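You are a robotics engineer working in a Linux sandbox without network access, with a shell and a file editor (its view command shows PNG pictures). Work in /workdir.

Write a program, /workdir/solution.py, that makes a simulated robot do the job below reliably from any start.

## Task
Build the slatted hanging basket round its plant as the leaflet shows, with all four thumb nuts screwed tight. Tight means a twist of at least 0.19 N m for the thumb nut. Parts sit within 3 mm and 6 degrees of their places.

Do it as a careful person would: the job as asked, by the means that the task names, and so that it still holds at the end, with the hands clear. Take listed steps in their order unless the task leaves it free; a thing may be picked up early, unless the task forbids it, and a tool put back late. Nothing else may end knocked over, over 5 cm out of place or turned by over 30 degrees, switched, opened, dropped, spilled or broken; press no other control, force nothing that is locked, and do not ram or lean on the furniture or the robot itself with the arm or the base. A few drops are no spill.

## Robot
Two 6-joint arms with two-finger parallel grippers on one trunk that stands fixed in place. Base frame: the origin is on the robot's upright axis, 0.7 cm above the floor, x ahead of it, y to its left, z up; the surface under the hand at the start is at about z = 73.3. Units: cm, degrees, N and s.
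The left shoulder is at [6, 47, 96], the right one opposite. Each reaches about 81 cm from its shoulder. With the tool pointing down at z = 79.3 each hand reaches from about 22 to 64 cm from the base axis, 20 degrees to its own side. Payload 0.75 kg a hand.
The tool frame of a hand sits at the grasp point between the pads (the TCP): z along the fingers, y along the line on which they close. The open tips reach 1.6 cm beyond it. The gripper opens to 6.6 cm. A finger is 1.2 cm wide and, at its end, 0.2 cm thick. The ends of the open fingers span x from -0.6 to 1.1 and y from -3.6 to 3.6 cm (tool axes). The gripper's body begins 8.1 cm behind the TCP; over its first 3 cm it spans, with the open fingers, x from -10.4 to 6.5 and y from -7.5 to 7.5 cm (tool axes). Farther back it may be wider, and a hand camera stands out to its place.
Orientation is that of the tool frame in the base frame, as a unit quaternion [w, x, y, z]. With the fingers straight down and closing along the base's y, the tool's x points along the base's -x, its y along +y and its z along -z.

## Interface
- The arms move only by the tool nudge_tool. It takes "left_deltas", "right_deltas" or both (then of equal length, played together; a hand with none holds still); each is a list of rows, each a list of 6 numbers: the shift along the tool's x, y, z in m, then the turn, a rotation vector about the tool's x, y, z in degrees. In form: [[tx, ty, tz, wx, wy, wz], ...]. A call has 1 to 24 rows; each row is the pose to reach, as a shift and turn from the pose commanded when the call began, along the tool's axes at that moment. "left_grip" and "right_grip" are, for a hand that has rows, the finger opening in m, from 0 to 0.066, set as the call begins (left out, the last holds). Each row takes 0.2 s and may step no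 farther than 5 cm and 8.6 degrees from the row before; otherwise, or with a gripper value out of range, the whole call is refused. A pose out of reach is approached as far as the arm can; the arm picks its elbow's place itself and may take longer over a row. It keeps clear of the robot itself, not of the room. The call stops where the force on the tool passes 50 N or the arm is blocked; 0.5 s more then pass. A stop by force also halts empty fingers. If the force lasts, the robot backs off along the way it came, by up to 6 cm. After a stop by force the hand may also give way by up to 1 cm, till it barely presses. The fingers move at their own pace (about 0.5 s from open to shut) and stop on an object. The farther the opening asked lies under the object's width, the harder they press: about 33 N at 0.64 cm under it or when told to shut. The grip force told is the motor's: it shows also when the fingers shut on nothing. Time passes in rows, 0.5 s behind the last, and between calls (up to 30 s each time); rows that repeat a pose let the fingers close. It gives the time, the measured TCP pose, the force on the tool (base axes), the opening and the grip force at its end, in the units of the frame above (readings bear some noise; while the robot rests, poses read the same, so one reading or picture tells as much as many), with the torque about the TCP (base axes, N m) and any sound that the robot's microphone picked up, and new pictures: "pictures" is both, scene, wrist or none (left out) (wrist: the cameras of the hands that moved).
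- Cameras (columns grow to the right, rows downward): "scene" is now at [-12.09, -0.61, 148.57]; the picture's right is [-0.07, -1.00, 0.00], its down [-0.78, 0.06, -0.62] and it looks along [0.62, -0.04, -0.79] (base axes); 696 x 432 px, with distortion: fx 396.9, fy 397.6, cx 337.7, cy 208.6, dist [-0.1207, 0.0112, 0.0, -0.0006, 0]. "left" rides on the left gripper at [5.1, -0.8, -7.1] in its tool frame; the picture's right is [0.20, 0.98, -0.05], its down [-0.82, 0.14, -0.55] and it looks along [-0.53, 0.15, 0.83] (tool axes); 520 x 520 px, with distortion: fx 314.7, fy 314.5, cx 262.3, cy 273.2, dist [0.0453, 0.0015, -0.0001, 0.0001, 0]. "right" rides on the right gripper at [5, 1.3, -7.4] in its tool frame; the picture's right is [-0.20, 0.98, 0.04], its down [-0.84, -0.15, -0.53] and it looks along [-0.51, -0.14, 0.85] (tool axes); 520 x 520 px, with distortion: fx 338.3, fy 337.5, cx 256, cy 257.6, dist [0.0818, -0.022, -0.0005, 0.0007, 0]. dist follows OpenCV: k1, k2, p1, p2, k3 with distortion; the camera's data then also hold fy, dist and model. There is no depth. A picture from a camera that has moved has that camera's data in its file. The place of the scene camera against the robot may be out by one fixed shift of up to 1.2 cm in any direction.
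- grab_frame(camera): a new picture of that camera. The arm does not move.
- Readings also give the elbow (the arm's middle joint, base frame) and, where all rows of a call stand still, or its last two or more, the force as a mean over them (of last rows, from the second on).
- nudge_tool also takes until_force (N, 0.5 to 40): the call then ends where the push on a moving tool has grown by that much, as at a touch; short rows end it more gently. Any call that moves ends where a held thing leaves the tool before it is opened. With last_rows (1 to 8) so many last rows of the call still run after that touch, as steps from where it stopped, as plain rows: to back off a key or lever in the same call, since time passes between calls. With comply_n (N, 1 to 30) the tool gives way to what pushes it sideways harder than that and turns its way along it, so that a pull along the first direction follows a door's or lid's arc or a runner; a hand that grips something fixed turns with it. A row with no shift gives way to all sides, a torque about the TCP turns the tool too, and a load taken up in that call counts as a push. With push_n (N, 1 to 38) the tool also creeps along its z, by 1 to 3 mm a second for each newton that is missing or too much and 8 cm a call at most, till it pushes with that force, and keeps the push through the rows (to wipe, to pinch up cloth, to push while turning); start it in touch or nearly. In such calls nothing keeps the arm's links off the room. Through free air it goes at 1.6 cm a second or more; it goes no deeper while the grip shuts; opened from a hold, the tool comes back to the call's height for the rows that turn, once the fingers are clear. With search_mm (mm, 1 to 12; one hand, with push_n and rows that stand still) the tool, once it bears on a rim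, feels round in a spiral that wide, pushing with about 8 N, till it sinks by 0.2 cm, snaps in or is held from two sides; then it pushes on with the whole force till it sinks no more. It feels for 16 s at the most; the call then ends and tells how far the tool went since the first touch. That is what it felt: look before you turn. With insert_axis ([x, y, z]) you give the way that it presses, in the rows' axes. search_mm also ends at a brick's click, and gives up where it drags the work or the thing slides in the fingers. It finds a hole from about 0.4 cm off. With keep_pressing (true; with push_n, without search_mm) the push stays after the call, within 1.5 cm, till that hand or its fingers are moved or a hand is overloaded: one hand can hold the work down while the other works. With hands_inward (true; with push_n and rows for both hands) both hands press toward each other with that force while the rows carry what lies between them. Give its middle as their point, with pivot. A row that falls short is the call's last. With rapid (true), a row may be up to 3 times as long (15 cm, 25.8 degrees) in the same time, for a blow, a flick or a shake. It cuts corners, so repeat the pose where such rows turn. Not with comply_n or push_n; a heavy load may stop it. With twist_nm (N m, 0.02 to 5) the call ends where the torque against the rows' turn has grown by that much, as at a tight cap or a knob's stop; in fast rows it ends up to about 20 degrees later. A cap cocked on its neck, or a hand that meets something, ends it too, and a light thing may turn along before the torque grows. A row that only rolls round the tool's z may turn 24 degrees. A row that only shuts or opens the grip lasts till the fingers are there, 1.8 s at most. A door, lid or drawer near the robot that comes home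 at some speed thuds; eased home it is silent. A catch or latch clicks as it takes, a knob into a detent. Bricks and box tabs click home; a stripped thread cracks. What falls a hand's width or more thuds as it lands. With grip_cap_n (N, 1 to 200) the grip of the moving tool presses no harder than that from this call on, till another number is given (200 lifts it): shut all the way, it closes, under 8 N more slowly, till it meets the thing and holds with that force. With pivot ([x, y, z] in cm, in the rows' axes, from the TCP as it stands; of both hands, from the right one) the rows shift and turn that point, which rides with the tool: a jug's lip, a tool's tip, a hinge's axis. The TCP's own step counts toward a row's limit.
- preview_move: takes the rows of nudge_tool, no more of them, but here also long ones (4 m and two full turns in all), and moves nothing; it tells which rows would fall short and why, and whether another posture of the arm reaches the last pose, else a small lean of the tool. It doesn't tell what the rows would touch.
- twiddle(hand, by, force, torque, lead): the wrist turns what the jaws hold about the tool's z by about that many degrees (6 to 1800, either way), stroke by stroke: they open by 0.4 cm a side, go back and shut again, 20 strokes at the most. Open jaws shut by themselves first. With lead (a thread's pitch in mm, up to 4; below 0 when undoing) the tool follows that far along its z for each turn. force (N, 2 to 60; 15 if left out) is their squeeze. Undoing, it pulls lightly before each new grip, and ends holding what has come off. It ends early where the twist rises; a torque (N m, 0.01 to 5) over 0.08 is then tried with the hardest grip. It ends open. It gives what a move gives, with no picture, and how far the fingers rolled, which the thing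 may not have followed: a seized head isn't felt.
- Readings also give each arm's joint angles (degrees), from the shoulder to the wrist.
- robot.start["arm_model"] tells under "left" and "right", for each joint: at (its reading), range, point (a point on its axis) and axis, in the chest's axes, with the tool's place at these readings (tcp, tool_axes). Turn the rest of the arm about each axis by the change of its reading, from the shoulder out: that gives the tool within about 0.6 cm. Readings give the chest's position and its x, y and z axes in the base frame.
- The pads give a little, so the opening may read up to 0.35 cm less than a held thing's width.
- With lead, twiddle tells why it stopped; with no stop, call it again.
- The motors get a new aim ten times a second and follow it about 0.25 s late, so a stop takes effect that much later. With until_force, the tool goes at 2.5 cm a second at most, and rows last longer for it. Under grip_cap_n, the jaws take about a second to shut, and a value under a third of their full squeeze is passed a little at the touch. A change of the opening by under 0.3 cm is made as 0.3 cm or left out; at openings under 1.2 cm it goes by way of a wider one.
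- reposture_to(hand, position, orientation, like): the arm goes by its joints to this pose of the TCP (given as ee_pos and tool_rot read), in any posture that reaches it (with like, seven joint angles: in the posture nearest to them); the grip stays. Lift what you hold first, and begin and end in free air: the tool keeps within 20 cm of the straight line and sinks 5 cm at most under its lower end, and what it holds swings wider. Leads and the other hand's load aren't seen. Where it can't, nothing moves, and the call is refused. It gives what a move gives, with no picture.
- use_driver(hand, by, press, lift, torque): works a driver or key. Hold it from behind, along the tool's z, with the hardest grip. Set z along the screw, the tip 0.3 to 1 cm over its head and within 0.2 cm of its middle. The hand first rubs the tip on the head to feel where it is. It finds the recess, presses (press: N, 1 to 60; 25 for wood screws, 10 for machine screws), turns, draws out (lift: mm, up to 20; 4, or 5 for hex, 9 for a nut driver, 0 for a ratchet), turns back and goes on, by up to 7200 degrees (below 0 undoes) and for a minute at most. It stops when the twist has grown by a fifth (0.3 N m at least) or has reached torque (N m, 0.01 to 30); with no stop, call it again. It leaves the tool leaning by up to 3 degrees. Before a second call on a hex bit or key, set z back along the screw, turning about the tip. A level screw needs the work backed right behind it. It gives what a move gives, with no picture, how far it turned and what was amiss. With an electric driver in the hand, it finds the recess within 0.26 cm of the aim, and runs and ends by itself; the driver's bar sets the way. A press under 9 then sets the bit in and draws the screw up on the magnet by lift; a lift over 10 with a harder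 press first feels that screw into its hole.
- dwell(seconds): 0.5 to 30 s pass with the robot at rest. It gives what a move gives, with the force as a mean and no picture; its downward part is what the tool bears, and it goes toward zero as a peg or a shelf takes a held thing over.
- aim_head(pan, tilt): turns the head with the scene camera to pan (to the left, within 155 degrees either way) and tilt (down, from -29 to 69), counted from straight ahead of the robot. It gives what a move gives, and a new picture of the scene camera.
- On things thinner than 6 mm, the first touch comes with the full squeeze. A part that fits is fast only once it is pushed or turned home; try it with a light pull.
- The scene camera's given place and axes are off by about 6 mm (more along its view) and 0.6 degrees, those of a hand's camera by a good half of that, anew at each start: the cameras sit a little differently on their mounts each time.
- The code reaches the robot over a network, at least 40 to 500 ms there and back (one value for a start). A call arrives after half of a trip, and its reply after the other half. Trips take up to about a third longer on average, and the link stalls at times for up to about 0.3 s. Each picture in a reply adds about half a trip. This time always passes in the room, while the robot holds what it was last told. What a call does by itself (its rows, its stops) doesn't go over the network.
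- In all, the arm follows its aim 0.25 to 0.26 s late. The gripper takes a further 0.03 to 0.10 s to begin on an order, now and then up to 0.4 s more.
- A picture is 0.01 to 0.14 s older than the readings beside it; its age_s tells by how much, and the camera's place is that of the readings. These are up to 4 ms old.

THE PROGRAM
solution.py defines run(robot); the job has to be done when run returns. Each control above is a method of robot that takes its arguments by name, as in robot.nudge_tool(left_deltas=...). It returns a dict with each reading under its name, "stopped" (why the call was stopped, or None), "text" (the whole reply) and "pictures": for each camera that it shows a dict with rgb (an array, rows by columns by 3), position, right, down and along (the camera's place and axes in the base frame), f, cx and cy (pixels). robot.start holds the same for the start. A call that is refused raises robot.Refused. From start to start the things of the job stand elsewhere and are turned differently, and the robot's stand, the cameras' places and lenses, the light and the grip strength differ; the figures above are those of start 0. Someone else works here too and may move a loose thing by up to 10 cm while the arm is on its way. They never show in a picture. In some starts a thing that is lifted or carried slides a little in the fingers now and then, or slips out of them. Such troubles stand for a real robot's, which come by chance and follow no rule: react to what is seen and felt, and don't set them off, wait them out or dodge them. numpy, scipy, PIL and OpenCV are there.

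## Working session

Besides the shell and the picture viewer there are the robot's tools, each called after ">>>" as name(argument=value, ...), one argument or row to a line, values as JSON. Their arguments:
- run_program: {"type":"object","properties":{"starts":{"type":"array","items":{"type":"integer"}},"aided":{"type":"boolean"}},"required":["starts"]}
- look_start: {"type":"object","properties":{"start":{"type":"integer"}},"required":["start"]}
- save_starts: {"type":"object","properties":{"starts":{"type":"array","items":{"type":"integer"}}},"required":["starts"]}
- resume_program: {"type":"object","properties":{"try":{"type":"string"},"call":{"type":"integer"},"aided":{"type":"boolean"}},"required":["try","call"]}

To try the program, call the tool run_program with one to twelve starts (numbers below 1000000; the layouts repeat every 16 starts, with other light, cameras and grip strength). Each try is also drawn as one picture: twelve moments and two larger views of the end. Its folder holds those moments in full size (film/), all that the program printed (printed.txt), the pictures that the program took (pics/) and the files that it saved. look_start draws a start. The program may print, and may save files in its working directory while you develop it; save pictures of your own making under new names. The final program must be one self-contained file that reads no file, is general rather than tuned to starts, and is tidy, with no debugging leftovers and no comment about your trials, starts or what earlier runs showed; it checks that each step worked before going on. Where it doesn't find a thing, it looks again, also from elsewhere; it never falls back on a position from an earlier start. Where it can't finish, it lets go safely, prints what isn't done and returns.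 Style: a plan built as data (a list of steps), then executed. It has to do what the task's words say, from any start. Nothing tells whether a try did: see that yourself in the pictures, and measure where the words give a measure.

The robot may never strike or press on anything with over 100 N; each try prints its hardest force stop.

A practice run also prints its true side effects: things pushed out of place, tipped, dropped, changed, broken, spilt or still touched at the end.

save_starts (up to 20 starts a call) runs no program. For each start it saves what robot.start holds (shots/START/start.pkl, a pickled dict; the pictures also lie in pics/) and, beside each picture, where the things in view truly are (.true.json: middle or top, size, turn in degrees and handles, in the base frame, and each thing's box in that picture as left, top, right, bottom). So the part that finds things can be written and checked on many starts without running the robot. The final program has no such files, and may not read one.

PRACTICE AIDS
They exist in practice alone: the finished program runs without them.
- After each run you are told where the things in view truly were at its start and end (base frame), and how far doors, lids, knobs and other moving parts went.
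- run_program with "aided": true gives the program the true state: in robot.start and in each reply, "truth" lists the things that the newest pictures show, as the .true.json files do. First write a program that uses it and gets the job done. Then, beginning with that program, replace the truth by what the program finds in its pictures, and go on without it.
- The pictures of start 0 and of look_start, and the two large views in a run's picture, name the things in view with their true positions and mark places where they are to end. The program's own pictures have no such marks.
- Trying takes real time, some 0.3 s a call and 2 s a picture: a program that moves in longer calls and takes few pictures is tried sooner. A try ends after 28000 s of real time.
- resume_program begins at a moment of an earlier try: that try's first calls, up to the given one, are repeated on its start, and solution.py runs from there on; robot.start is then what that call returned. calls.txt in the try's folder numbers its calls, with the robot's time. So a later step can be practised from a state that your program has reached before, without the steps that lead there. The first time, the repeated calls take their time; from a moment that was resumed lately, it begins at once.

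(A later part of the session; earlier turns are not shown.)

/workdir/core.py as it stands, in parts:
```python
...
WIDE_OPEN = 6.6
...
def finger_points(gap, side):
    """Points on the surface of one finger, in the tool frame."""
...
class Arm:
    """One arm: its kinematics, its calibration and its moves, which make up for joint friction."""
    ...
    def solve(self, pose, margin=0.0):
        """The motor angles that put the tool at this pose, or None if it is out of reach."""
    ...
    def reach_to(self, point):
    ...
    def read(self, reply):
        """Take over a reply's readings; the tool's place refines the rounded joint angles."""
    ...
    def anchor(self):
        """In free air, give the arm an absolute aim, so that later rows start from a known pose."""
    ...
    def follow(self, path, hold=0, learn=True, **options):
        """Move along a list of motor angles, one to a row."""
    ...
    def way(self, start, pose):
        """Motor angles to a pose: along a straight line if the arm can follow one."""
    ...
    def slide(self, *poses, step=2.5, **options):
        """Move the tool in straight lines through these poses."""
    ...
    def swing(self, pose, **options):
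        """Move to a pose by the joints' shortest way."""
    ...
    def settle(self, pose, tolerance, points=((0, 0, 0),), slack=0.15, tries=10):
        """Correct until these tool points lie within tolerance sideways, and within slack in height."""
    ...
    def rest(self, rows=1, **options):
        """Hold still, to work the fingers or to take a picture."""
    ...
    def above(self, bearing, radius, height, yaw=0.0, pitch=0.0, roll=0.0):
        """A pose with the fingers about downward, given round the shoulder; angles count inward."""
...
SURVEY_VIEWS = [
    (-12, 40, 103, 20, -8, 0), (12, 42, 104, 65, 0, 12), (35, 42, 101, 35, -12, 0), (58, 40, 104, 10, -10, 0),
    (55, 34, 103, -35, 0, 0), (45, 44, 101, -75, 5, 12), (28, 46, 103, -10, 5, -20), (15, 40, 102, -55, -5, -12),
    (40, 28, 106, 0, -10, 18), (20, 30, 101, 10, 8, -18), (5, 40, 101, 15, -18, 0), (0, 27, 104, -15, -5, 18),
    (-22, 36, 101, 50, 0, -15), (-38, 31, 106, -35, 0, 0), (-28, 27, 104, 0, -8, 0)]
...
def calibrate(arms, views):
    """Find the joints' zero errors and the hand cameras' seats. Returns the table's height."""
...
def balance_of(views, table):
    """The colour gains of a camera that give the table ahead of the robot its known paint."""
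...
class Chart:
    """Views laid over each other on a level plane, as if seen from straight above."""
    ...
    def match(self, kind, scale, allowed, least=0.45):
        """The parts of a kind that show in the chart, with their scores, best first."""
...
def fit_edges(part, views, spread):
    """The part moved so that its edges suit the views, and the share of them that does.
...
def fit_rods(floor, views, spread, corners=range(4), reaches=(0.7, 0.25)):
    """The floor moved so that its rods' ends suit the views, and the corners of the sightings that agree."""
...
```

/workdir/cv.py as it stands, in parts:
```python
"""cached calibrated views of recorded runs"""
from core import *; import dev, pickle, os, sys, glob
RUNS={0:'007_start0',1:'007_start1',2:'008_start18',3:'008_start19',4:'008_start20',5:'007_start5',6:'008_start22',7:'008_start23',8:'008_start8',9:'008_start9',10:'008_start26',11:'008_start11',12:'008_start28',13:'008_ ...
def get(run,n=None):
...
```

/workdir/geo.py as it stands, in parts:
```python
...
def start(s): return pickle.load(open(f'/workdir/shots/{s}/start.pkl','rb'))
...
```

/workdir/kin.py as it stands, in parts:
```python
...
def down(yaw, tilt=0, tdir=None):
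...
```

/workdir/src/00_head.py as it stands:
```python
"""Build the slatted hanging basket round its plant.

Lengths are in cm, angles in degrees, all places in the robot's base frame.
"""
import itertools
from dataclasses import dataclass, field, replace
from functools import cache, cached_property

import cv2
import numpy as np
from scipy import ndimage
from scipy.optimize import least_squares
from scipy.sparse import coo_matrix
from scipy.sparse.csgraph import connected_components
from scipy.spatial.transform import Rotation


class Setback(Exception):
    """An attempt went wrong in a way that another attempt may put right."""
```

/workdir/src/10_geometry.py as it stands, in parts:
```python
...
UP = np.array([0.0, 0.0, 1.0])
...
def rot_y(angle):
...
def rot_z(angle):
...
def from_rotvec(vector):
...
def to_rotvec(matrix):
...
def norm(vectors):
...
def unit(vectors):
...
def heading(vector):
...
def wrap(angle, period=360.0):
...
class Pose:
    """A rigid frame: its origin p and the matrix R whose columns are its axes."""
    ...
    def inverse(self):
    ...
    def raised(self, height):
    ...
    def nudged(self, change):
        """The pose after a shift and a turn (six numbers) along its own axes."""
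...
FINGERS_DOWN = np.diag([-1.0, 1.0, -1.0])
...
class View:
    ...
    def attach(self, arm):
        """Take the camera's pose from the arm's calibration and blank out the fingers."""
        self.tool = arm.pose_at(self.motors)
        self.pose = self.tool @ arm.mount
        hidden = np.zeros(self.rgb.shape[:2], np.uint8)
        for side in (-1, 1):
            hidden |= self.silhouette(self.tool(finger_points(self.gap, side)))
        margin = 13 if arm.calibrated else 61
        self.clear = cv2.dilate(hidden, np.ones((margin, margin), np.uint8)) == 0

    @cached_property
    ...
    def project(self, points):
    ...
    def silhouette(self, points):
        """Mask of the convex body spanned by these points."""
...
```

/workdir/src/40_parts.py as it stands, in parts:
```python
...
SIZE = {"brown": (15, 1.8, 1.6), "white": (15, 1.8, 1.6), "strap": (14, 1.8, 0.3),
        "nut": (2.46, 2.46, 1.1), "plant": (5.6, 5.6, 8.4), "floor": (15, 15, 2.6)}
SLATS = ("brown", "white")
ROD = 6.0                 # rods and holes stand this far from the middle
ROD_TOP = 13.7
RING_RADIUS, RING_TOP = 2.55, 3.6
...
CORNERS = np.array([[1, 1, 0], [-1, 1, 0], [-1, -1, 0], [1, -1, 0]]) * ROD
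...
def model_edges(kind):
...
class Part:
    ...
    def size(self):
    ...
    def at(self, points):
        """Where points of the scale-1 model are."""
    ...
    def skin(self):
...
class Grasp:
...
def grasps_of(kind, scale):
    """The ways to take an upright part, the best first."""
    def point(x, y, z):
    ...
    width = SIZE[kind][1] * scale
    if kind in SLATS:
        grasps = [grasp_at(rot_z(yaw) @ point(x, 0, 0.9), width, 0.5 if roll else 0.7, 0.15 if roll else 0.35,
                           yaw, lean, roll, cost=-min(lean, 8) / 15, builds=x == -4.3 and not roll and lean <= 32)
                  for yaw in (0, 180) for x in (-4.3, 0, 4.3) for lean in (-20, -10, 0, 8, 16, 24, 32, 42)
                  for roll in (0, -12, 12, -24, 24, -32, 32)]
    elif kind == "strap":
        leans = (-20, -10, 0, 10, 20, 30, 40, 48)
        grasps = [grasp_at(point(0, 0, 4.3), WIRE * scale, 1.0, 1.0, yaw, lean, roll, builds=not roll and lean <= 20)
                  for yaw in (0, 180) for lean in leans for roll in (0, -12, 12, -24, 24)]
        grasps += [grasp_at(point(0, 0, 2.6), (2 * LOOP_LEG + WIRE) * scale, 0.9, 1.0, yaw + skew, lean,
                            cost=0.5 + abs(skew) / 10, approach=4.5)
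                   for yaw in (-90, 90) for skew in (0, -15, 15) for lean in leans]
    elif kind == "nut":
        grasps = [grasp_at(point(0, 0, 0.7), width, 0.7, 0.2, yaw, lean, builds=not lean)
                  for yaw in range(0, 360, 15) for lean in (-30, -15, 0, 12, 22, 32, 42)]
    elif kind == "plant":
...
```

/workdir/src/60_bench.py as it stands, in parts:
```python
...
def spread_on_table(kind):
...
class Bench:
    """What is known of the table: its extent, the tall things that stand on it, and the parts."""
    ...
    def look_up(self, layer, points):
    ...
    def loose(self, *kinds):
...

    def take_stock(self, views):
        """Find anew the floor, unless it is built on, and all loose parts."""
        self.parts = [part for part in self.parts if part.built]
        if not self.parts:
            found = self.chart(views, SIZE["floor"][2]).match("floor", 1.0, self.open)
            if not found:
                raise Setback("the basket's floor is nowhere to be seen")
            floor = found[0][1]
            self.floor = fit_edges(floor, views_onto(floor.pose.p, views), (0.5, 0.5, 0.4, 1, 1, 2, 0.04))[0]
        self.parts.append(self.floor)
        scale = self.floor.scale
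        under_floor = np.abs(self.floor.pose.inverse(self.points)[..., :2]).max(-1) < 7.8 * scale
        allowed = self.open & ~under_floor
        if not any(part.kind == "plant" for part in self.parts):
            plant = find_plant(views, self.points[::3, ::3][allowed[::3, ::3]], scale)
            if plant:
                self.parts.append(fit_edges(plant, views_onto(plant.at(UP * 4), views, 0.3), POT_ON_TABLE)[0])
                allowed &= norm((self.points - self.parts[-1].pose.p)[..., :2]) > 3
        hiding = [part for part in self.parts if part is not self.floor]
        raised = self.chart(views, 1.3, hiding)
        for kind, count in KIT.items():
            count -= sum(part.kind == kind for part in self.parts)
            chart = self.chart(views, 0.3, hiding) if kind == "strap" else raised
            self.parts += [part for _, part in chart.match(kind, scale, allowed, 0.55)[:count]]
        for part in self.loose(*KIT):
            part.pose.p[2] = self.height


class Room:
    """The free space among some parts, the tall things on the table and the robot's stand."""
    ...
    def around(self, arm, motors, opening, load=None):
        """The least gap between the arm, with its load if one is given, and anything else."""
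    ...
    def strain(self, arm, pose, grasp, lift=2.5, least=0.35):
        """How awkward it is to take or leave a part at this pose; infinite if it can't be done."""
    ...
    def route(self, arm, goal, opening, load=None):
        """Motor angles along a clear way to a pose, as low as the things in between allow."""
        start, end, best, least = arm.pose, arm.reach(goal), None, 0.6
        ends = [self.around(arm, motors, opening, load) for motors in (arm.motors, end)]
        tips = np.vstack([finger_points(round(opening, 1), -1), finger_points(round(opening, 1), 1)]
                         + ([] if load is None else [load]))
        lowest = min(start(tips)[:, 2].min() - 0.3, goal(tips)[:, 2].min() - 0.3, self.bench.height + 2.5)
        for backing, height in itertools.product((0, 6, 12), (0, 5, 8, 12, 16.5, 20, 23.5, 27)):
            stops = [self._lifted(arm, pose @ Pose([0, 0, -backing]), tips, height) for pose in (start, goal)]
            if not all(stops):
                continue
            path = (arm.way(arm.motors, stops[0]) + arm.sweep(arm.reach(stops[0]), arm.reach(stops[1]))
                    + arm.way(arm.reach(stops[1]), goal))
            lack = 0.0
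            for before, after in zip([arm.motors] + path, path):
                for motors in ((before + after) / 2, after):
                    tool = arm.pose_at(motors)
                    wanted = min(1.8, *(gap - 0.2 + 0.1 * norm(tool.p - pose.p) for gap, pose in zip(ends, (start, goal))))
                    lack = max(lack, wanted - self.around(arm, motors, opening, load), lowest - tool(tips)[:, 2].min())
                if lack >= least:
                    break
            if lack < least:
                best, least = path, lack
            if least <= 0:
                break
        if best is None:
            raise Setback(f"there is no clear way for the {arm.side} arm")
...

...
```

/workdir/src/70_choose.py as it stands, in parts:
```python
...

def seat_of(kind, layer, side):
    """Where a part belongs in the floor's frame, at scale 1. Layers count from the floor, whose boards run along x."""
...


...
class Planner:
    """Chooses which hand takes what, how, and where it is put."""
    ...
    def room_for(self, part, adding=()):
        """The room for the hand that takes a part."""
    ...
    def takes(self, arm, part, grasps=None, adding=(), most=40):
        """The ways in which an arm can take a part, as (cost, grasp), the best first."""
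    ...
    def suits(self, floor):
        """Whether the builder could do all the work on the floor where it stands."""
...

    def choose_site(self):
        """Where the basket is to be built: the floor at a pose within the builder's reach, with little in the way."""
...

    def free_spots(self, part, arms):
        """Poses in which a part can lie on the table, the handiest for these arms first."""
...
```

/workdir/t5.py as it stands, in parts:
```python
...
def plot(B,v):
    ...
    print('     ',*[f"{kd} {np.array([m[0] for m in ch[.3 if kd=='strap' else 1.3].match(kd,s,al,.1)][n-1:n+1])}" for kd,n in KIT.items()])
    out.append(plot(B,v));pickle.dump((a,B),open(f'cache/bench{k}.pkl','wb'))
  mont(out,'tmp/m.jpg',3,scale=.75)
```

View /workdir/tmp/m.jpg

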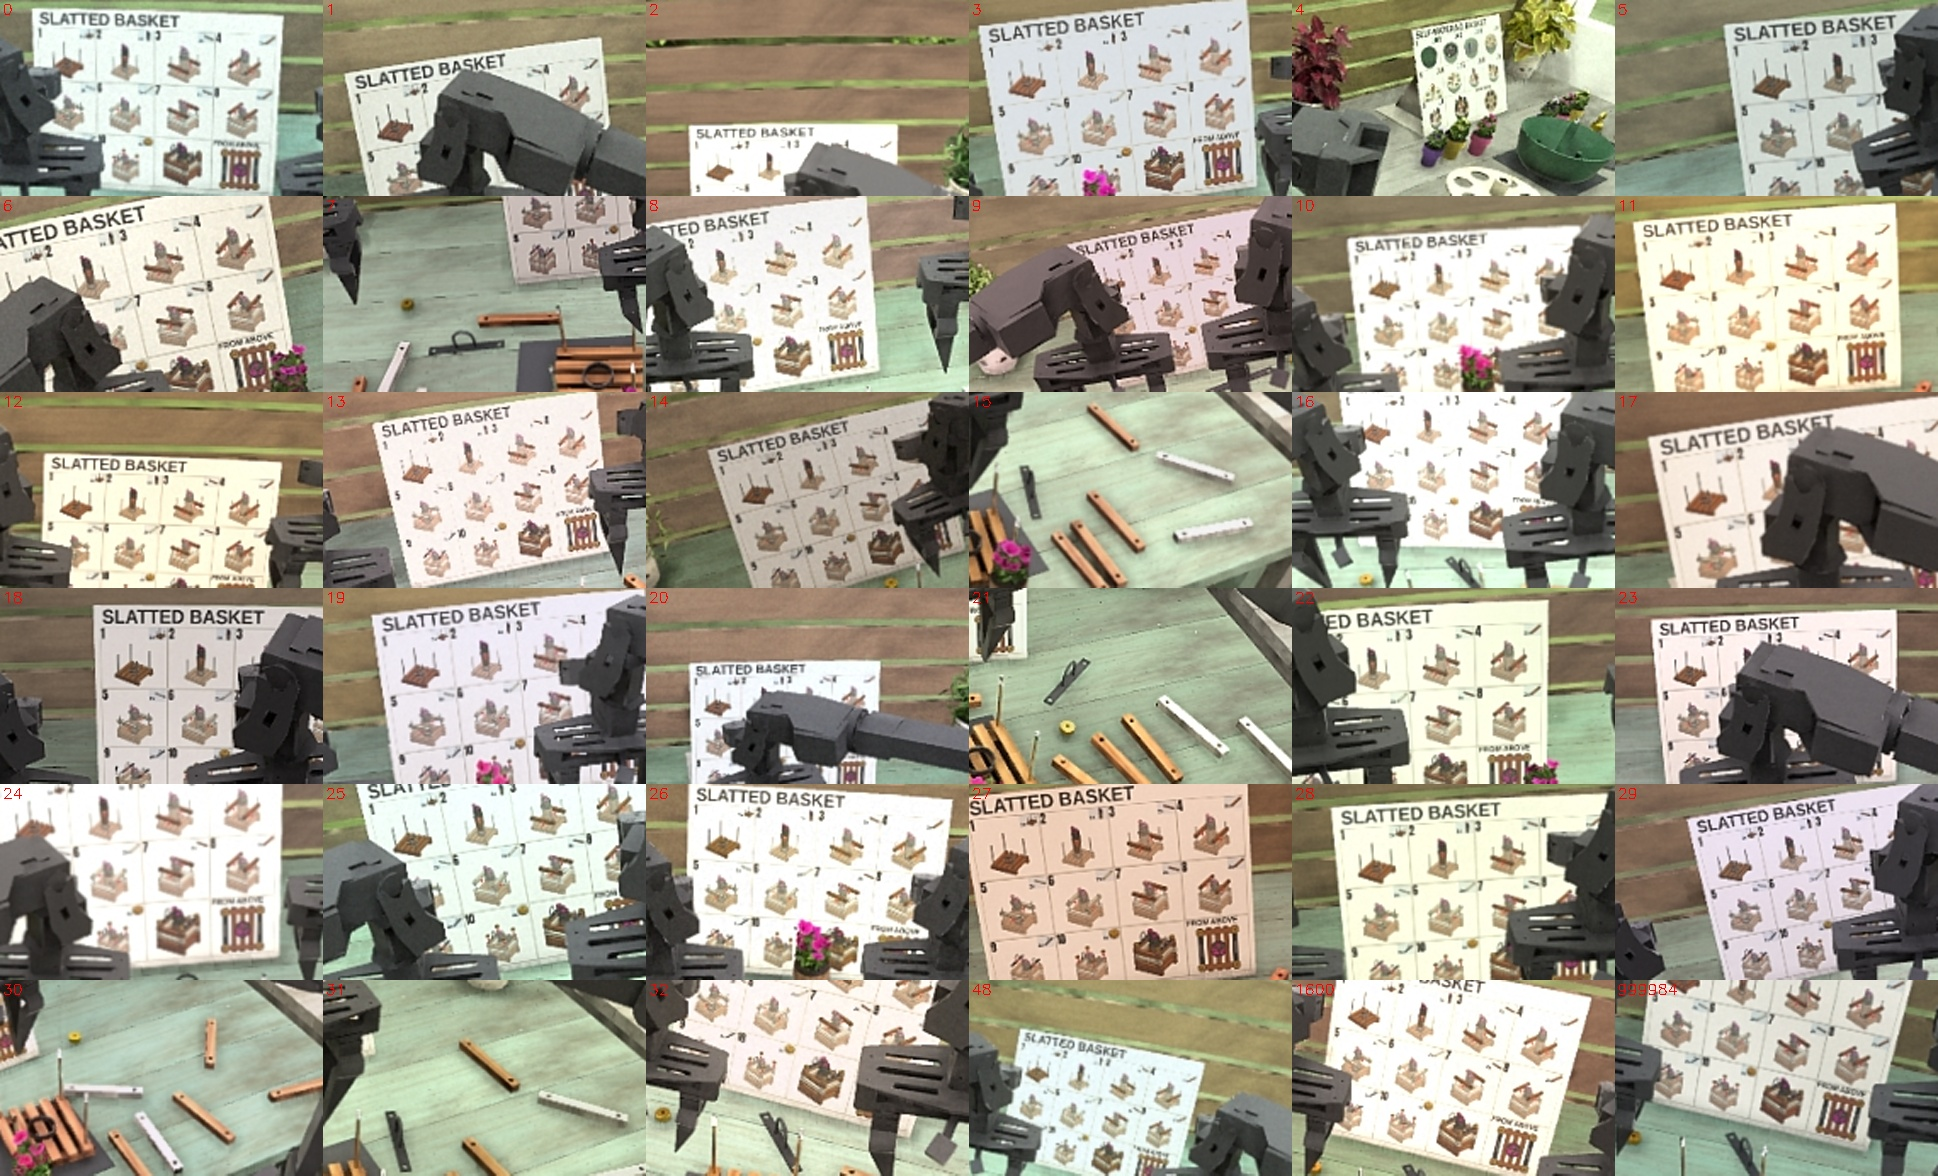

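```bash
cd /workdir; cat > src/80_hand.py <<'E'

# ---------------------------------------------------------------- handling parts

POT_GRIP, FULL_GRIP = 8, 200            # N
FLOOR_DRIFT = (0.25, 0.25, 0.12, 0.3, 0.3, 1.2, 0)
# How far a part may sit off its expected place in the fingers: shifts and turns in the tool's axes.
IN_HAND = np.array([0.2, 0.12, 0.2, 1.0, 2.0, 1.0])


def in_hand_spread(hold, amounts):
    """Changes of a held part's pose that are shifts and turns about the fingertips, as rows for fit_edges."""
    changes = [hold.inverse @ Pose(UP * 0.7).nudged(step) @ Pose(UP * -0.7) @ hold for step in np.diag(amounts)]
    return [np.r_[change.p, to_rotvec(change.R), 0] for change, amount in zip(changes, amounts) if amount]


def levelled(pose):
    return Pose(pose.p, rot_z(pose.yaw))


class Hand:
    """What one arm can do with parts: look at them, take them, carry them and set them down."""

    def __init__(self, arm, planner):
        self.arm, self.planner, self.bench = arm, planner, planner.bench
        self.part = self.grasp = self.hold = None       # what it holds, how, and its pose in the tool frame

    def travel(self, goal, **options):
        """Go to a pose along a clear way."""
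        load = replace(self.part, pose=self.hold).skin() if self.part else None
        opening = max(self.arm.gap, options.get("grip", 0))
        return self.arm.follow(self.planner.room(self.part).route(self.arm, goal, opening, load), hold=2, **options)

    def viewpoint(self, point, turn, distance=13.0, aside=0.0):
        """A free pose of the tool, turned about like this, from which its camera sees a point."""
        room = self.planner.room(self.part)
        load = replace(self.part, pose=self.hold).skin() if self.part else None
        outward = unit((point - self.arm.shoulder) * [1, 1, 0])
        options = itertools.product((0, -3, 3, -6, 6, 10), (0, 2, 4, 6, 9, -3), (0, 8, 16, -8, -16, -28))
        for farther, pull, tilt in sorted(options, key=lambda o: abs(o[0]) + abs(o[1]) + abs(o[2]) / 3):
            leaning = from_rotvec(np.cross(outward, UP) * tilt) @ turn
            pose = Pose(point - leaning @ [-3, aside, distance + farther] - outward * pull, leaning)
            motors = self.arm.solve(pose, margin=2)
            if motors is not None and room.around(self.arm, motors, self.arm.gap if self.part else WIDE_OPEN, load) > 1.5:
                return pose
        raise Setback(f"the {self.arm.side} hand finds no place to look from")

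    def inspect(self, part, turn):
        """Look at a part on the table from close by and measure where it is."""
        top = part.pose(UP * part.size[2])
        view = self.travel(self.viewpoint(top, turn, 17 if part.kind == "floor" else 13), grip=WIDE_OPEN, look=True)
        seed = part
        if part.kind != "plant":
            chart = Chart([view], top, (12, 12), 0.2, 0.3)
            found = chart.match(part.kind, part.scale, norm(chart.points - top) < 1.8, 0.3)
            if not found:
                raise Setback(f"{NAMES[part.kind]} isn't where it was")
            pose = found[0][1].pose
            skew = 0 if part.kind == "nut" else wrap(pose.yaw - part.pose.yaw, 180)
            seed = replace(part, pose=Pose(pose.p, rot_z(part.pose.yaw + skew)))
        fits = [fit_edges(start, [view], spread_on_table(part.kind)) for start in {part, seed}]
        self._accept(part, *max(fits, key=lambda fit: fit[1]), view)

    @staticmethod
    def _accept(part, measured, share, view):
        dev.fit("look", part, measured, share, view)  # DEV
        if share < 0.5:
            raise Setback(f"{NAMES[part.kind]} doesn't look as expected")
        part.pose, part.view = levelled(measured.pose), view

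    def take(self, part, grasp):
        """Pick a part up from the table."""
        arm, planned = self.arm, part.pose
        self.inspect(part, (part.pose @ grasp.tool).R)
        back = Pose([0, 0, -grasp.approach])
        path = self.planner.room_for(part).route(arm, part.pose @ grasp.tool @ back, grasp.opening)
        view = arm.follow(path, hold=2, grip=grasp.opening, look=True)
        self._accept(part, *fit_edges(part, [part.view, view, view], spread_on_table(part.kind) / 2), view)
        tool = part.pose @ grasp.tool
        fine = 0.06 if part.kind == "nut" else 0.15
        arm.settle(tool @ back, 0.15, slack=0.4, tries=3)
        arm.slide(tool @ Pose([0, 0, -0.3]), step=0.8, hold=1)
        if norm(arm.pose.p - tool.p) > 0.9:
            raise Setback(f"the fingers met something on their way to {NAMES[part.kind]}")
        arm.settle(tool, fine, slack=0.1, tries=4)
        dev.log("at grasp", (tool.inverse @ arm.pose).p, arm.force)  # DEV
        slip = arm.pose.inverse @ tool
        self.part, self.grasp = part, grasp
        self.hold = Pose(slip.p * [1, 0, 1], rot_y(to_rotvec(slip.R)[1])) @ grasp.tool.inverse
        arm.rest(2, grip=0, grip_cap_n=POT_GRIP if part.kind == "plant" else FULL_GRIP)
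        dev.log("gap", arm.gap, grasp.width)  # DEV
        self._check_grip()
        part.view = arm.slide(arm.pose.raised(2.5), step=1.0, hold=1, look=True)

    def _check_grip(self):
        if not -0.3 - 0.07 * self.grasp.width < self.arm.gap - self.grasp.width < 0.35:
            raise Setback(f"the fingers don't hold {NAMES[self.part.kind]} as they should")

    def measure_hold(self, views, amounts=IN_HAND):
        """Measure how the part sits in the fingers, and blank it out of these views."""
        self._check_grip()
        views = [view.in_tool_frame() for view in views]
        amounts = amounts * ([1, 1, 1, 1, 1, 0] if self.part.kind == "nut" else 1)
        held, share = replace(self.part, pose=self.hold), 0.0
        for widening in (1, 3):
            fit = fit_edges(replace(held, pose=self.hold), views, in_hand_spread(self.hold, amounts * widening))
            if fit[1] > share + 0.06:
                held, share = fit
        dev.fit("hold", replace(held, pose=self.hold), held, share, views[-1])  # DEV
        if share < 0.5:
            raise Setback(f"{NAMES[self.part.kind]} has slid in the fingers")
        self.hold = held.pose
        for view in views:
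            view.blank(held.skin())

    def lower(self, pose, depth):
        """Let the tool down to this pose, and on by up to depth, until the load bears. Returns how far above it is."""
        arm = self.arm
        arm.slide(pose.raised(0.3), step=0.8, hold=1, learn=False)
        for height in np.arange(0, -depth, -0.25):
            arm.slide(pose.raised(height), hold=1, learn=False)
            dev.log("lower", height, arm.pose.p - pose.p, arm.force)  # DEV
            if arm.pose.p[2] - pose.p[2] > height + 0.17:
                break
        return arm.pose.p[2] - pose.p[2]

    def release(self):
        self.arm.rest(2, grip=self.grasp.opening, grip_cap_n=FULL_GRIP)
        self.part = None

    def back_off(self):
        self.arm.follow(self.arm.way(self.arm.motors, self.arm.pose @ Pose([0, 0, -self.grasp.approach])))

    def put_down(self, spot):
        """Set the held part on the table."""
        part, tool = self.part, spot @ self.grasp.tool
        tool = tool.raised(spot.p[2] - replace(part, pose=tool @ self.hold).skin()[:, 2].min())
        self.travel(tool.raised(2.2))
        self._check_grip()
        self.lower(tool, 0.8)
        part.pose = Pose([*self.arm.pose(self.hold.p)[:2], spot.p[2]], spot.R)
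        self.release()
        self.back_off()

E
cat > src/85_build.py <<'E'

# ---------------------------------------------------------------- building

PITCH = 0.1               # of the rods' thread
TIGHT = 0.3               # N m that the nuts are given, well above the 0.19 asked for


class Builder(Hand):
    """The hand that builds parts into the basket."""

    def measure_floor(self):
        """Measure the bare floor from several sides."""
        floor = self.bench.floor
        facing = heading(floor.pose.p - self.arm.shoulder)
        self.inspect(floor, rot_z(facing) @ FINGERS_DOWN)
        views = [floor.view] + self.view_rods(rot_z(facing + yaw) @ FINGERS_DOWN for yaw in (-50, 0, 50))
        measured, share = fit_edges(floor, views, (0.2, 0.2, 0.2, 0.7, 0.7, 1, 0.003))
        dev.fit("floor", floor, measured, share, views[-1])  # DEV
        floor.pose = measured.pose
        self.measure_rods(views)

    def view_rods(self, turns):
        middle = self.bench.floor.at(UP * ROD_TOP)
        return [self.travel(self.viewpoint(middle, turn, 11), grip=WIDE_OPEN, look=True) for turn in turns]

    def measure_rods(self, views, least=2):
        """Find the rods' ends in these views, and move the basket's known place to suit."""
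        floor = self.bench.floor
        measured, corners = fit_rods(floor, views, FLOOR_DRIFT)
        dev.rods(floor, measured, corners, views)  # DEV
        if len(set(corners)) < least:
            raise Setback("the rods aren't where they were")
        self.bench.move_basket(measured.pose)

    def over(self, seat, height):
        """The tool's pose that has the held part so high above its seat."""
        return self.bench.floor.pose @ seat.raised(height) @ self.hold.inverse

    def height_over(self, seat):
        """How high the held part is above its seat, where it is gripped."""
        return (self.arm.pose.p - self.over(seat, 0).p)[2]

    def line_up(self, seat, height, least=2):
        """Bring the held part above its seat, measuring both on the way."""
        self.measure_hold([self.part.view])
        tool, floor = self.over(seat, height), self.bench.floor
        aside = np.sign(tool.inverse(floor.pose.p)[1]) * 2.5
        views = [self.travel(self.viewpoint(floor.at(UP * ROD_TOP), tool.R, 11, aside), look=True),
                 self.travel(tool, look=True)]
        self.measure_hold(views)
        self.measure_rods(views, least)

    def set_plant(self, seat, drop):
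        """Stand the pot in its ring."""
        arm, ring = self.arm, (RING_TOP - SIZE["floor"][2]) * self.part.scale
        self.measure_hold([self.part.view])
        views = [self.travel(self.over(seat, 13), look=True), arm.slide(self.over(seat, ring + 1.5), hold=2, look=True)]
        self.measure_hold(views[1:])
        views[0].blank(replace(self.part, pose=views[0].tool @ self.hold).skin())
        measured, share = fit_edges(self.bench.floor, views, FLOOR_DRIFT)
        dev.fit("floor", self.bench.floor, measured, share, views[-1])  # DEV
        if share < 0.4:
            raise Setback("the basket's floor isn't where it was")
        self.bench.move_basket(measured.pose)
        arm.slide(self.over(seat, ring + 0.4), step=0.5, hold=1)
        arm.settle(self.over(seat, ring + 0.3), 0.05, [self.hold.p])
        if self.lower(self.over(seat, 0), 0.4) > 0.5:
            raise Setback("the pot missed its ring")
        self.leave(seat)

    def thread(self, seat, drop):
        """Slide a slat or a strap down over its two rods."""
        arm, top = self.arm, ROD_TOP * self.part.scale - seat.p[2]
        self.line_up(seat, top + 1.3)
        holes = self.hold(np.array([[-ROD, 0, 0], [ROD, 0, 0]]) * self.part.scale)
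        arm.slide(self.over(seat, top + 0.4), step=0.5, hold=1)
        good = arm.settle(self.over(seat, top + 0.35), 0.045, holes)
        dev.log("settled", good, (arm.pose(holes) - self.over(seat, top + 0.35)(holes)).ravel())  # DEV
        for depth in (0.3, 0.9):
            view = arm.slide(self.over(seat, top - depth), step=0.35, hold=1, learn=False, look=depth > 0.5)
            dev.log("depth", depth, (arm.pose(holes) - self.over(seat, top - depth)(holes)).ravel(), arm.force)  # DEV
            if self.height_over(seat) > top - depth + 0.42:
                raise Setback(f"{NAMES[self.part.kind]} missed a rod")
        before = self.hold
        self.measure_hold([view])
        if abs(to_rotvec(before.R.T @ self.hold.R)[1]) > 2.8:
            raise Setback(f"{NAMES[self.part.kind]} missed its far rod")
        arm.slide(self.over(seat, min(drop + 0.15, top - 0.9)), step=1.0, hold=1, learn=False)
        dev.log("down", drop, (arm.pose(holes) - self.over(seat, drop + 0.15)(holes)).ravel(), arm.force)  # DEV
        self.leave(seat)

    def leave(self, seat):
        """Let go of a part in its seat, draw the hand out, and see that it sits there."""
        arm, part, floor = self.arm, self.part, self.bench.floor
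        part.pose, part.built = floor.pose @ seat, True
        self.release()
        if part.kind == "plant":
            self.back_off()
        else:
            arm.slide(arm.pose.raised(max(2.5, floor.at(UP * ROD_TOP)[2] + 3 - arm.pose.p[2])), step=1.5)
        view = self.travel(self.viewpoint(part.pose(UP * part.size[2]), arm.pose.R), look=True)
        view = arm.rest(grip=WIDE_OPEN, look=True)  # DEV
        measured, share = fit_edges(part, [view], (0.2, 0.2, 0.3, 0.5, 2, 1, 0))
        dev.fit("seat", part, measured, share, view)  # DEV

    def screw_on(self, seat, drop):
        raise SystemExit

E
cat > src/90_job.py <<'E'

# ---------------------------------------------------------------- the job

class Job:
    """The robot at its table. Each step of the plan is one of these methods."""

    def __init__(self, robot):
        self.robot = robot
        self.arms = {side: Arm(robot, side) for side in ("left", "right")}
        self.bench = self.planner = self.busy = None
        self.hands, self.surveys = {}, 0

    def hand(self, arm):
        """The hand of this arm, once the other one is out of its way."""
        if self.busy is not arm:
            self.park()
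        self.busy = arm
        return self.hands[arm]

    def park(self):
        if self.busy:
            self.hands[self.busy].travel(self.busy.above(*SURVEY_VIEWS[-1]))
        self.busy = None

    def look_round(self, places):
        """Pictures of the table from both hands, from slightly other places each time."""
        shift = np.array([7, -2, 1, 12, 0, 0]) * np.sin(2 * self.surveys)
        self.surveys += 1
        return [arm.swing(arm.above(*(place + shift)), hold=2, grip=WIDE_OPEN, look=True)
                for arm in self.arms.values() for place in places]

    def survey(self):
        for arm in self.arms.values():
            arm.slide(arm.pose.raised(max(0.0, SURVEY_VIEWS[0][2] - arm.pose.p[2])))
            arm.anchor()
            arm.swing(arm.above(*SURVEY_VIEWS[-1]))
        views = self.look_round(SURVEY_VIEWS)
        height = calibrate(self.arms, views)
        for arm in self.arms.values():
            arm.balance = balance_of([view for view in views if view.arm is arm], height)
        bench = Bench(views, height)
        bench.take_stock(views)
        self.bench, self.planner = bench, Planner(bench, list(self.arms.values()))
        self.hands = {arm: Builder(arm, self.planner) for arm in self.arms.values()}
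        dev.bench(bench, views)  # DEV

    def move(self, part, wanted=None):
        """Lay a part where the builder can take it with one of the wanted grasps. Tells whether there was a way."""
        move = self.planner.shift(part, wanted or [grasp for grasp in grasps_of(part.kind, part.scale) if grasp.builds])
        if move:
            arm, grasp, spot = move
            dev.log("MOVE", arm.side, part.kind, part.pose.p, "to", spot.p, spot.yaw, grasp.cost)  # DEV
            self.hand(arm).take(part, grasp)
            self.hand(arm).put_down(spot)
        return move is not None

    def set_floor(self):
        bench, planner, floor = self.bench, self.planner, self.bench.floor
        bench.site, grasp = planner.choose_site()
        dev.log("SITE", planner.builder.side, floor.pose.p, bench.site.p, bench.site.yaw - floor.pose.yaw)  # DEV
        for part in planner.in_the_way():
            self.move(part)
        if grasp:
            self.hand(planner.builder).take(floor, planner.floor_grasp(bench.site, bench.loose()) or grasp)
            self.hand(planner.builder).put_down(bench.site)
        self.hand(planner.builder).measure_floor()

    def build_in(self, kind, layer, side):
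        bench, planner, seat = self.bench, self.planner, seat_of(kind, layer, side)
        for _ in range(4):
            parts = sorted(bench.loose(kind), key=lambda part: planner.builder.reach_to(part.pose.p))
            if not parts:
                raise Setback(f"{NAMES[kind]} is missing")
            fittings = planner.fittings(bench.floor, kind, seat, planner.room(parts[0] if kind == "plant" else None))
            ways = [(cost + fittings[grasp][0], part, grasp)
                    for part in parts for cost, grasp in planner.takes(planner.builder, part, fittings)]
            if ways:
                cost, part, grasp = min(ways, key=lambda way: way[0])
                _, pose, drop = fittings[grasp]
                dev.log("TAKE", kind, part.pose.p, cost, grasp.cost, "drop", drop)  # DEV
                hand = self.hand(planner.builder)
                hand.take(part, grasp)
                act = {"plant": hand.set_plant, "nut": hand.screw_on}.get(kind, hand.thread)
                return act(bench.floor.pose.inverse @ pose, drop)
            if not fittings or not any(self.move(part, list(fittings)) for part in parts):
                break
        raise Setback(f"no hand can bring {NAMES[kind]} to its seat")


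LAYERS = ("brown", "brown", "white", "white", "brown", "brown", "strap")

PLAN = [("look over the table", Job.survey, ()),
        ("stand the floor within reach", Job.set_floor, ()),
        ("stand the plant in its ring", Job.build_in, ("plant", 0, 0)),
        *[(f"thread {NAMES[kind]} of layer {layer + 1} on the rods", Job.build_in, (kind, layer, side))
          for layer, kind in enumerate(LAYERS) for side in (-1, 1)],
        *[(f"screw nut {corner + 1} tight", Job.build_in, ("nut", len(LAYERS), corner)) for corner in range(4)],
        ("take the hands away", Job.park, ())]
E
python - <<'E'
p='src/10_geometry.py';s=open(p).read()
s=s.replace('''        hidden = np.zeros(self.rgb.shape[:2], np.uint8)
        for side in (-1, 1):
            hidden |= self.silhouette(self.tool(finger_points(self.gap, side)))
        margin = 13 if arm.calibrated else 61
        self.clear = cv2.dilate(hidden, np.ones((margin, margin), np.uint8)) == 0
''','''        self.clear[:] = True
        for side in (-1, 1):
            self.blank(self.tool(finger_points(self.gap, side)), 13 if arm.calibrated else 61)

    def blank(self, points, margin=13):
        """Disregard what the convex body spanned by these points hides."""
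        self.clear &= cv2.dilate(self.silhouette(points), np.ones((margin, margin), np.uint8)) == 0

    def in_tool_frame(self):
        twin = copy.copy(self)
        twin.pose = self.arm.mount
        return twin
''')
open(p,'w').write(s)
p='src/00_head.py';s=open(p).read()
s=s.replace('import itertools','import copy\nimport itertools').replace('dataclass, field, replace','dataclass, replace').replace('import Rotation\n','import Rotation\nimport devlog as dev  # DEV\n')
open(p,'w').write(s)
p='src/40_parts.py';s=open(p).read()
s=s.replace('SLATS = (','''NAMES = {"brown": "a brown slat", "white": "a white slat", "strap": "a strap", "nut": "a nut",
         "plant": "the plant", "floor": "the basket's floor"}
SLATS = (''')
s=s.replace('WIRE * scale, 1.0, 1.0, yaw','WIRE * scale, 0.5, 1.0, yaw')
open(p,'w').write(s)
p='src/60_bench.py';s=open(p).read()
s=s.replace('''    def take_stock''','''    def move_basket(self, pose):
        """Note a new pose of the floor, with all that is built on it."""
        change = pose @ self.floor.pose.inverse
        for part in self.parts:
            if part.built:
                part.pose = change @ part.pose
        self.floor.pose = self.site = pose

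    def take_stock''')
s=s.replace('''        for backing, height in itertools.product((0, 6, 12), (0, 5, 8, 12, 16.5, 20, 23.5, 27)):
''','''        heights = (0, 7, 12, 16.5, 20, 23.5, 27)
        if norm((goal.p - start.p)[:2]) > 16:
            heights = heights[4 if load is None else 1:]
        for backing, height in itertools.product((0, 6, 12), heights):
''')
open(p,'w').write(s)
p='src/70_choose.py';s=open(p).read()
a=s.index('    def choose_site');b=s.index('    def free_spots')
s=s[:a]+'''    def floor_grasp(self, site, among):
        """The builder's best grasp for carrying the floor to a site among these parts, if it has one."""
        floor = self.bench.floor
        rooms = [(Room(self.bench, [*among, Part("rods", pose, floor.scale)]), pose) for pose in (floor.pose, site)]
        cost, grasp = min(((grasp.cost + sum(room.strain(self.builder, pose, grasp) for room, pose in rooms), grasp)
                           for grasp in grasps_of("floor", floor.scale)), key=lambda way: way[0])
        return grasp if cost < np.inf else None

    def choose_site(self):
        """Choose the builder and where it is to build. Returns that pose, and the floor's grasp if it has to move."""
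        bench, floor = self.bench, self.bench.floor
        self.builder = min(self.arms, key=lambda arm: arm.reach_to(floor.pose.p))
        if self.suits(floor) and self._firm_ground(floor.pose.p[None], floor.pose.R)[0]:
            return floor.pose, None
        places = bench.points[::5, ::5].reshape(-1, 3)
        off_reach = np.abs(self.builder.reach_to(places) - 42)
        good = (off_reach < 7) & (bench.look_up(bench.from_tall, places) > 18)
        places, off_reach, sites = places[good], off_reach[good], []
        for turn in range(-45, 46, 15):
            facing = rot_z(floor.pose.yaw + turn)
            cost = norm(places - floor.pose.p) / 8 + abs(turn) / 40 + off_reach / 6
            cost += 3 * ~self._firm_ground(places, facing)
            cost[bench.look_up(bench.from_edge, places) < 13] = np.inf
            for part in bench.loose():
                cost += np.abs(((part.skin() - places[:, None]) @ facing)[..., :2]).max(-1).min(-1) < SITE_ROOM
            sites += [(value, Pose(place, facing)) for value, place in zip(cost, places) if value < np.inf]
        for _, pose in sorted(sites, key=lambda site: site[0])[:120]:
            grasp = self.suits(replace(floor, pose=pose)) and self.floor_grasp(pose, [])
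            if grasp:
                return pose, grasp
        raise Setback("there is no place within reach to build the basket")

    def _firm_ground(self, places, facing):
        """Where the floor wouldn't rock on the mat's edge."""
        corners = places[:, None] + CORNERS * 1.3 * self.bench.floor.scale @ facing.T
        return ((self.bench.look_up(self.bench.from_mat, corners).min(1) > 0)
                | (self.bench.look_up(self.bench.from_mat, places) < -4))

    def in_the_way(self):
        """The parts that lie on the site, or that no hand could take once the basket stands there."""
        bench = self.bench
        basket = Part("basket", bench.site, bench.floor.scale)
        for part in sorted(bench.loose(), key=lambda part: part.kind != "plant"):
            near = np.abs(bench.site.inverse(part.skin())[:, :2]).max(1).min()
            if bench.site is not bench.floor.pose and (
                    near < SITE_ROOM or part.kind == "plant" and not self.floor_grasp(bench.site, [part])):
                yield part
            elif near < 25 and not any(self.takes(arm, part, adding=[replace(basket, kind="floor") if part.kind == "plant" else basket], most=1) for arm in self.arms):
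                yield part

'''+s[b:]
s=s.replace('''def seat_of(''','''SITE_ROOM = 9.5            # half the width of the square that is cleared for the floor


def seat_of(''',1)
open(p,'w').write(s)
E
cat > devlog.py <<'E'
import numpy as np, cv2, os, time
np.set_printoptions(precision=2,suppress=True,linewidth=220)
robot=None;T0=time.time();ON=True
def n(): return robot.n if robot else 0
def log(*a):
    if ON: print(f'[{n()}]',*[round(float(x),2) if isinstance(x,(float,np.floating)) else x for x in a])
def draw(v,part=None,pts=()):
    from core import model_edges
    im=v.rgb[...,::-1].copy()
    if part is not None:
        m=model_edges(part.kind);X=part.at(m[:,0]);f=np.einsum('nkj,nj->nk',m[:,2:]@part.pose.R.T,v.pose.p-X)>0;k=np.where(f.all(1),(m[:,2]*m[:,3]).sum(1)<.9,f.any(1))
        for p in v.project(X[k]):
            x,y=np.round(p).astype(int)
            if 0<=x<519 and 0<=y<519: im[y:y+2,x:x+2]=(255,255,0) if v.clear[y,x] else (0,0,255)
    for p in pts: cv2.drawMarker(im,tuple(np.round(v.project(p)).astype(int).clip(-999,999).tolist()),(0,0,255),0,9,1)
    return im
def save(tag,im):
    if robot: os.makedirs('d',exist_ok=True);cv2.imwrite(f'd/{n():04d}_{tag}.jpg',im)
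def fit(tag,old,new,share,view):
    from core import to_rotvec
    d=old.pose.inverse@new.pose;log(tag,old.kind,'share',share,d.p,to_rotvec(d.R),*(['z',new.pose.p[2]] if tag=='look' else []));save(tag,draw(view,new))
def rods(old,new,corners,views):
    from core import to_rotvec,CORNERS,UP,ROD_TOP
    d=old.pose.inverse@new.pose;log('rods',corners,d.p,to_rotvec(d.R))
    for k,v in enumerate(views): save(f'rods{k}',draw(v,None,new.at(CORNERS+UP*ROD_TOP)))
def bench(B,v):
    from t5 import plot
    log('bench',B.height,B.floor.scale,''.join(p.kind[0] for p in B.parts));save('bench',plot(B,v))
E
sed -i 's/^from core import \*; import dev, pickle/from core import *; import dev, devlog, pickle/' cv.py
cat > dry.py <<'E'
from cv import *; import time
class FakeHand:
    def __init__(s,arm,J): s.arm,s.J=arm,J
    def take(s,p,g): s.p=p;s.g=g
    def put_down(s,spot): s.p.pose=spot;o.append(f'[{s.arm.side[0]}:{s.p.kind[0]}{s.g.cost:.1f}]')
    def measure_floor(s): s.J.bench.move_basket(s.J.bench.floor.pose)
    def travel(s,*a): pass
    def thread(s,seat,drop): s.p.pose=s.J.bench.floor.pose@seat;s.p.built=True;o.append(f'{s.p.kind[0]}{s.g.cost:.1f}'+(f'/{drop:.1f}' if drop and s.p.kind!='nut' else ''))
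    set_plant=screw_on=thread
devlog.ON=False
for k in map(int,sys.argv[1:]):
    a,B=pickle.load(open(f'cache/bench{k}.pkl','rb'));J=Job.__new__(Job);J.arms=a;J.bench=B;J.planner=P=Planner(B,list(a.values()));J.busy=None;J.hands={x:FakeHand(x,J) for x in a.values()};t0=time.time();o=[];f0=B.floor.pose
    for t,f,args in PLAN[1:]:
        try: f(J,*args)
        except Setback as e: o.append(f'<<{e} {[p.pose.p[:2].round().tolist() for p in B.loose(*args[:1])][:2]}>>')
        if B.site is None: break
    print(k,f'{P.builder.side} {P.builder.reach_to(f0.p):.0f}->{P.builder.reach_to(B.floor.pose.p):.0f} by {norm(f0.p-B.floor.pose.p):.0f} mat {B.look_up(B.from_mat,B.floor.pose.p):.0f}',*o,'%.0fs'%(time.time()-t0),flush=True)
E
./build.sh; python t5.py >/dev/null; export OMP_NUM_THREADS=1; (python dry.py 0 2 4 6 8 10 12 14 > tmp/a.txt 2>&1 &  python dry.py 1 3 5 7 9 11 13 > tmp/b.txt 2>&1; wait); cat tmp/a.txt tmp/b.txt
```

```text
0 left 56->47 by 10 mat -4 [l:p1.4] [l:f0.0] p1.4 b0.5/0.7 b0.5/0.7 [l:b-0.3] b0.3/0.7 [r:b-0.3] b0.3/0.7 w0.0/0.7 w0.0/0.7 w0.3/0.7 [l:w0.0] w0.0/0.7 [r:b-0.3] b0.0/0.7 [r:b0.0] b0.0/0.7 [r:b-0.3] b0.0/0.7 [r:b0.0] b0.0/0.7 s0.3 <<no hand can bring a strap to its seat [[64.0, 8.0]]>> n0.0 [l:n1.1] n0.0 [l:n0.7] n0.0 <<a nut is missing []>> 6s
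2 left 68->68 by 0 mat 0 <<there is no place within reach to build the basket [[32.0, -9.0], [38.0, 25.0]]>> 41s
4 right 35->35 by 0 mat -9 <<no hand can bring the plant to its seat [[24.0, -38.0]]>> b0.5/0.7 b0.5/0.7 b0.5/0.7 b0.0/2.1 w-0.3/0.7 w-0.3/0.7 w-0.3/0.7 w2.0 b-0.3/0.7 b-0.3/0.7 b-0.3/0.7 [r:b1.2] b-0.3/0.7 s0.0 [r:s4.0] s0.0 n0.0 n0.0 n0.0 [l:n0.0] n0.0 3s
6 right 46->46 by 0 mat -9 [r:b0.0] p1.4 b0.5/0.7 b0.3/2.1 [r:b0.0] b0.0/1.4 [r:b1.2] b0.3/0.7 w0.0/0.7 w0.5/0.7 [r:w1.5] w0.0/0.7 [r:w-0.3] w0.0/0.7 b-0.3/3.5 [l:b-0.3] b0.0/0.7 [l:b-0.3] b0.0/0.7 [l:b0.0] b0.0/0.7 s0.0 [l:s2.8] s0.3 n0.0 [r:n0.4] n0.0 [l:n0.4] n0.0 [l:n0.0] n0.0 6s
8 right 52->46 by 6 mat -4 [r:p1.4] [r:f0.0] p1.4 b0.5/0.7 b0.5/0.7 b0.0/1.4 b0.5/0.7 w0.0/0.7 w0.0/0.7 w0.0/0.7 [l:w-0.3] w0.0/0.7 b0.5/0.7 [r:b1.2] b0.0/0.7 [l:b-0.3] b0.0/0.7 [l:b-0.3] b0.0/0.7 [r:s4.0] s0.0 [l:s0.0] s0.0 n0.0 n0.0 [r:n0.7] n0.0 [r:n1.1] n0.0 5s
10 right 51->40 by 20 mat 10 [r:b-0.3] [r:b-0.3] [r:n0.0] [r:f0.0] [r:p1.7] p1.4 b0.5/0.7 b0.5/0.7 b0.0/0.7 b0.0/0.7 w0.0/0.7 [r:w-0.3] w0.0/0.7 [r:w0.9] w0.0/0.7 [l:w-0.3] w0.0/0.7 [r:b0.0] b-0.3/1.4 [l:b-0.3] b0.0/0.7 [l:b-0.3] b0.0/0.7 [l:b-0.3] b0.0/0.7 s0.3 [l:s0.0] s0.0 n0.0 [r:n0.7] n0.0 [l:n1.4] n0.0 [l:n0.0] n0.0 7s
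12 right 50->46 by 3 mat -4 [r:n1.0] [r:f0.0] p1.4 b0.5/0.7 b0.5/0.7 b0.0/0.7 b0.0/0.7 w0.0/0.7 w0.0/0.7 [r:w2.7] w0.0/0.7 [l:w-0.3] w0.0/0.7 b-0.3/0.7 [l:b-0.3] b0.0/0.7 [l:b-0.3] b0.0/3.5 [l:b-0.3] b-0.3/0.7 s0.3 [r:s1.2] s0.0 n0.0 [r:n1.1] n0.0 [r:n0.5] n0.0 [r:n0.4] n0.0 6s
14 right 44->44 by 0 mat -9 [r:n1.1] p1.4 b0.5/0.7 b0.5/0.7 b0.0/0.7 b0.3/0.7 w0.0/0.7 w0.0/0.7 w0.0/0.7 [r:w0.0] w0.0/0.7 b0.0/0.7 b0.0/0.7 [r:b0.0] b-0.3/0.7 [l:b-0.3] b0.0/0.7 s0.0 s0.7 n0.0 [r:n0.7] n0.0 [r:n0.7] n0.0 [l:n0.0] n0.0 4s
1 right 48->45 by 3 mat -8 [r:f0.0] p1.4 b0.5/0.7 b-0.3/3.5 [r:b0.0] b-0.3/2.1 [r:b0.0] b0.0/2.1 w-0.3/0.7 [r:w0.0] w-0.3/0.7 [r:w0.0] w0.0/0.7 [l:w-0.3] w-0.3/0.7 [r:b1.2] b0.0/0.7 [l:b-0.3] b-0.3/0.7 [l:b-0.3] b0.0/3.5 [l:b-0.3] b0.0/3.5 s0.0 s0.7 n0.0 n0.0 [l:n1.1] n0.0 [l:n0.0] n0.0 7s
3 right 44->44 by 0 mat -9 p1.4 b0.5/0.7 b0.0/3.5 [r:b0.0] b0.3/0.7 [r:b0.0] b0.3/0.7 w0.0/0.7 w0.0/0.7 [r:w0.0] w0.0/0.7 [l:w-0.3] w0.0/0.7 [r:b0.0] b-0.3/3.5 [r:b1.5] b0.0/0.7 [l:b-0.3] b0.0/0.7 [l:b2.4] b0.0/0.7 s0.0 [r:s1.0] s0.0 n0.0 n0.0 n0.0 [r:n1.1] n0.0 6s
5 right 42->42 by 0 mat -6 p1.4 b0.0/2.8 b0.0/2.8 [r:b0.0] b0.0/0.7 [r:b0.0] b0.5/0.7 w0.0/0.7 w0.0/0.7 w-0.3/2.8 [l:w-0.3] w0.0/0.7 b-0.3/1.4 [r:b0.0] b-0.3/1.4 [l:b-0.3] b0.0/0.7 [l:b-0.3] b0.0/0.7 s0.0 [l:s1.0] s0.0 n0.0 n0.0 [r:n0.4] n0.0 [r:n0.4] n0.0 4s
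7 right 59->46 by 12 mat 5 [r:p1.4] [r:b-0.3] [r:w-0.3] [r:f0.3] p1.4 b0.5/0.7 b0.5/0.7 b0.3/0.7 b0.0/1.4 w0.0/0.7 [l:w-0.3] w0.0/0.7 [l:w-0.3] w0.0/0.7 [l:w0.0] w0.0/0.7 b0.0/0.7 [l:b-0.3] b0.0/0.7 [l:b2.4] b0.0/0.7 [l:b-0.3] b0.0/0.7 s0.0 [l:s0.0] s0.0 n0.0 [r:n1.4] n0.0 [l:n0.0] n0.0 [l:n0.5] n0.0 6s
9 right 50->46 by 3 mat -5 [r:b-0.3] [r:n0.7] [r:f0.0] p1.4 b0.5/0.7 b0.5/0.7 b-0.3/1.4 b-0.3/1.4 w0.3/0.7 w0.3/0.7 w0.0/0.7 w-0.3/0.7 [l:b-0.3] b0.0/0.7 [l:b-0.3] b0.0/0.7 [l:b-0.3] b-0.3/0.7 [l:b0.0] b-0.3/0.7 [r:s1.6] s0.0 <<no hand can bring a strap to its seat [[64.0, -6.0]]>> n0.0 [r:n1.4] n0.0 [l:n0.7] n0.0 [l:n0.0] n0.0 6s
11 right 55->41 by 32 mat 19 [r:b-0.3] [r:w-0.3] [r:f0.0] p1.4 b0.5/0.7 b-0.3/3.5 b0.5/0.7 b0.5/0.7 w0.0/0.7 w-0.3/0.7 w0.3/0.7 [l:w-0.3] w0.0/0.7 b-0.3/0.7 [l:b-0.3] b0.0/0.7 [l:b-0.3] b-0.3/0.7 [l:b1.2] b-0.3/0.7 s0.3 <<no hand can bring a strap to its seat [[66.0, -7.0]]>> n0.0 [r:n1.1] n0.0 [l:n0.0] n0.0 [l:n0.0] n0.0 5s
13 right 50->48 by 3 mat -5 [r:p1.4] [r:n0.4] [r:f0.0] p1.4 b0.5/0.7 b0.5/0.7 b-0.3/1.4 b0.0/1.4 w-0.3/0.7 [l:w-0.3] w0.3/0.7 [l:w1.8] w0.3/0.7 [l:w-0.3] w0.3/0.7 b0.0/0.7 b-0.3/0.7 b-0.3/0.7 [r:b1.2] b-0.3/0.7 s0.0 <<no hand can bring a strap to its seat [[60.0, 1.0]]>> n0.0 n0.0 [l:n0.4] n0.0 <<no hand can bring a nut to its seat [[66.0, -9.0]]>> 5s
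```

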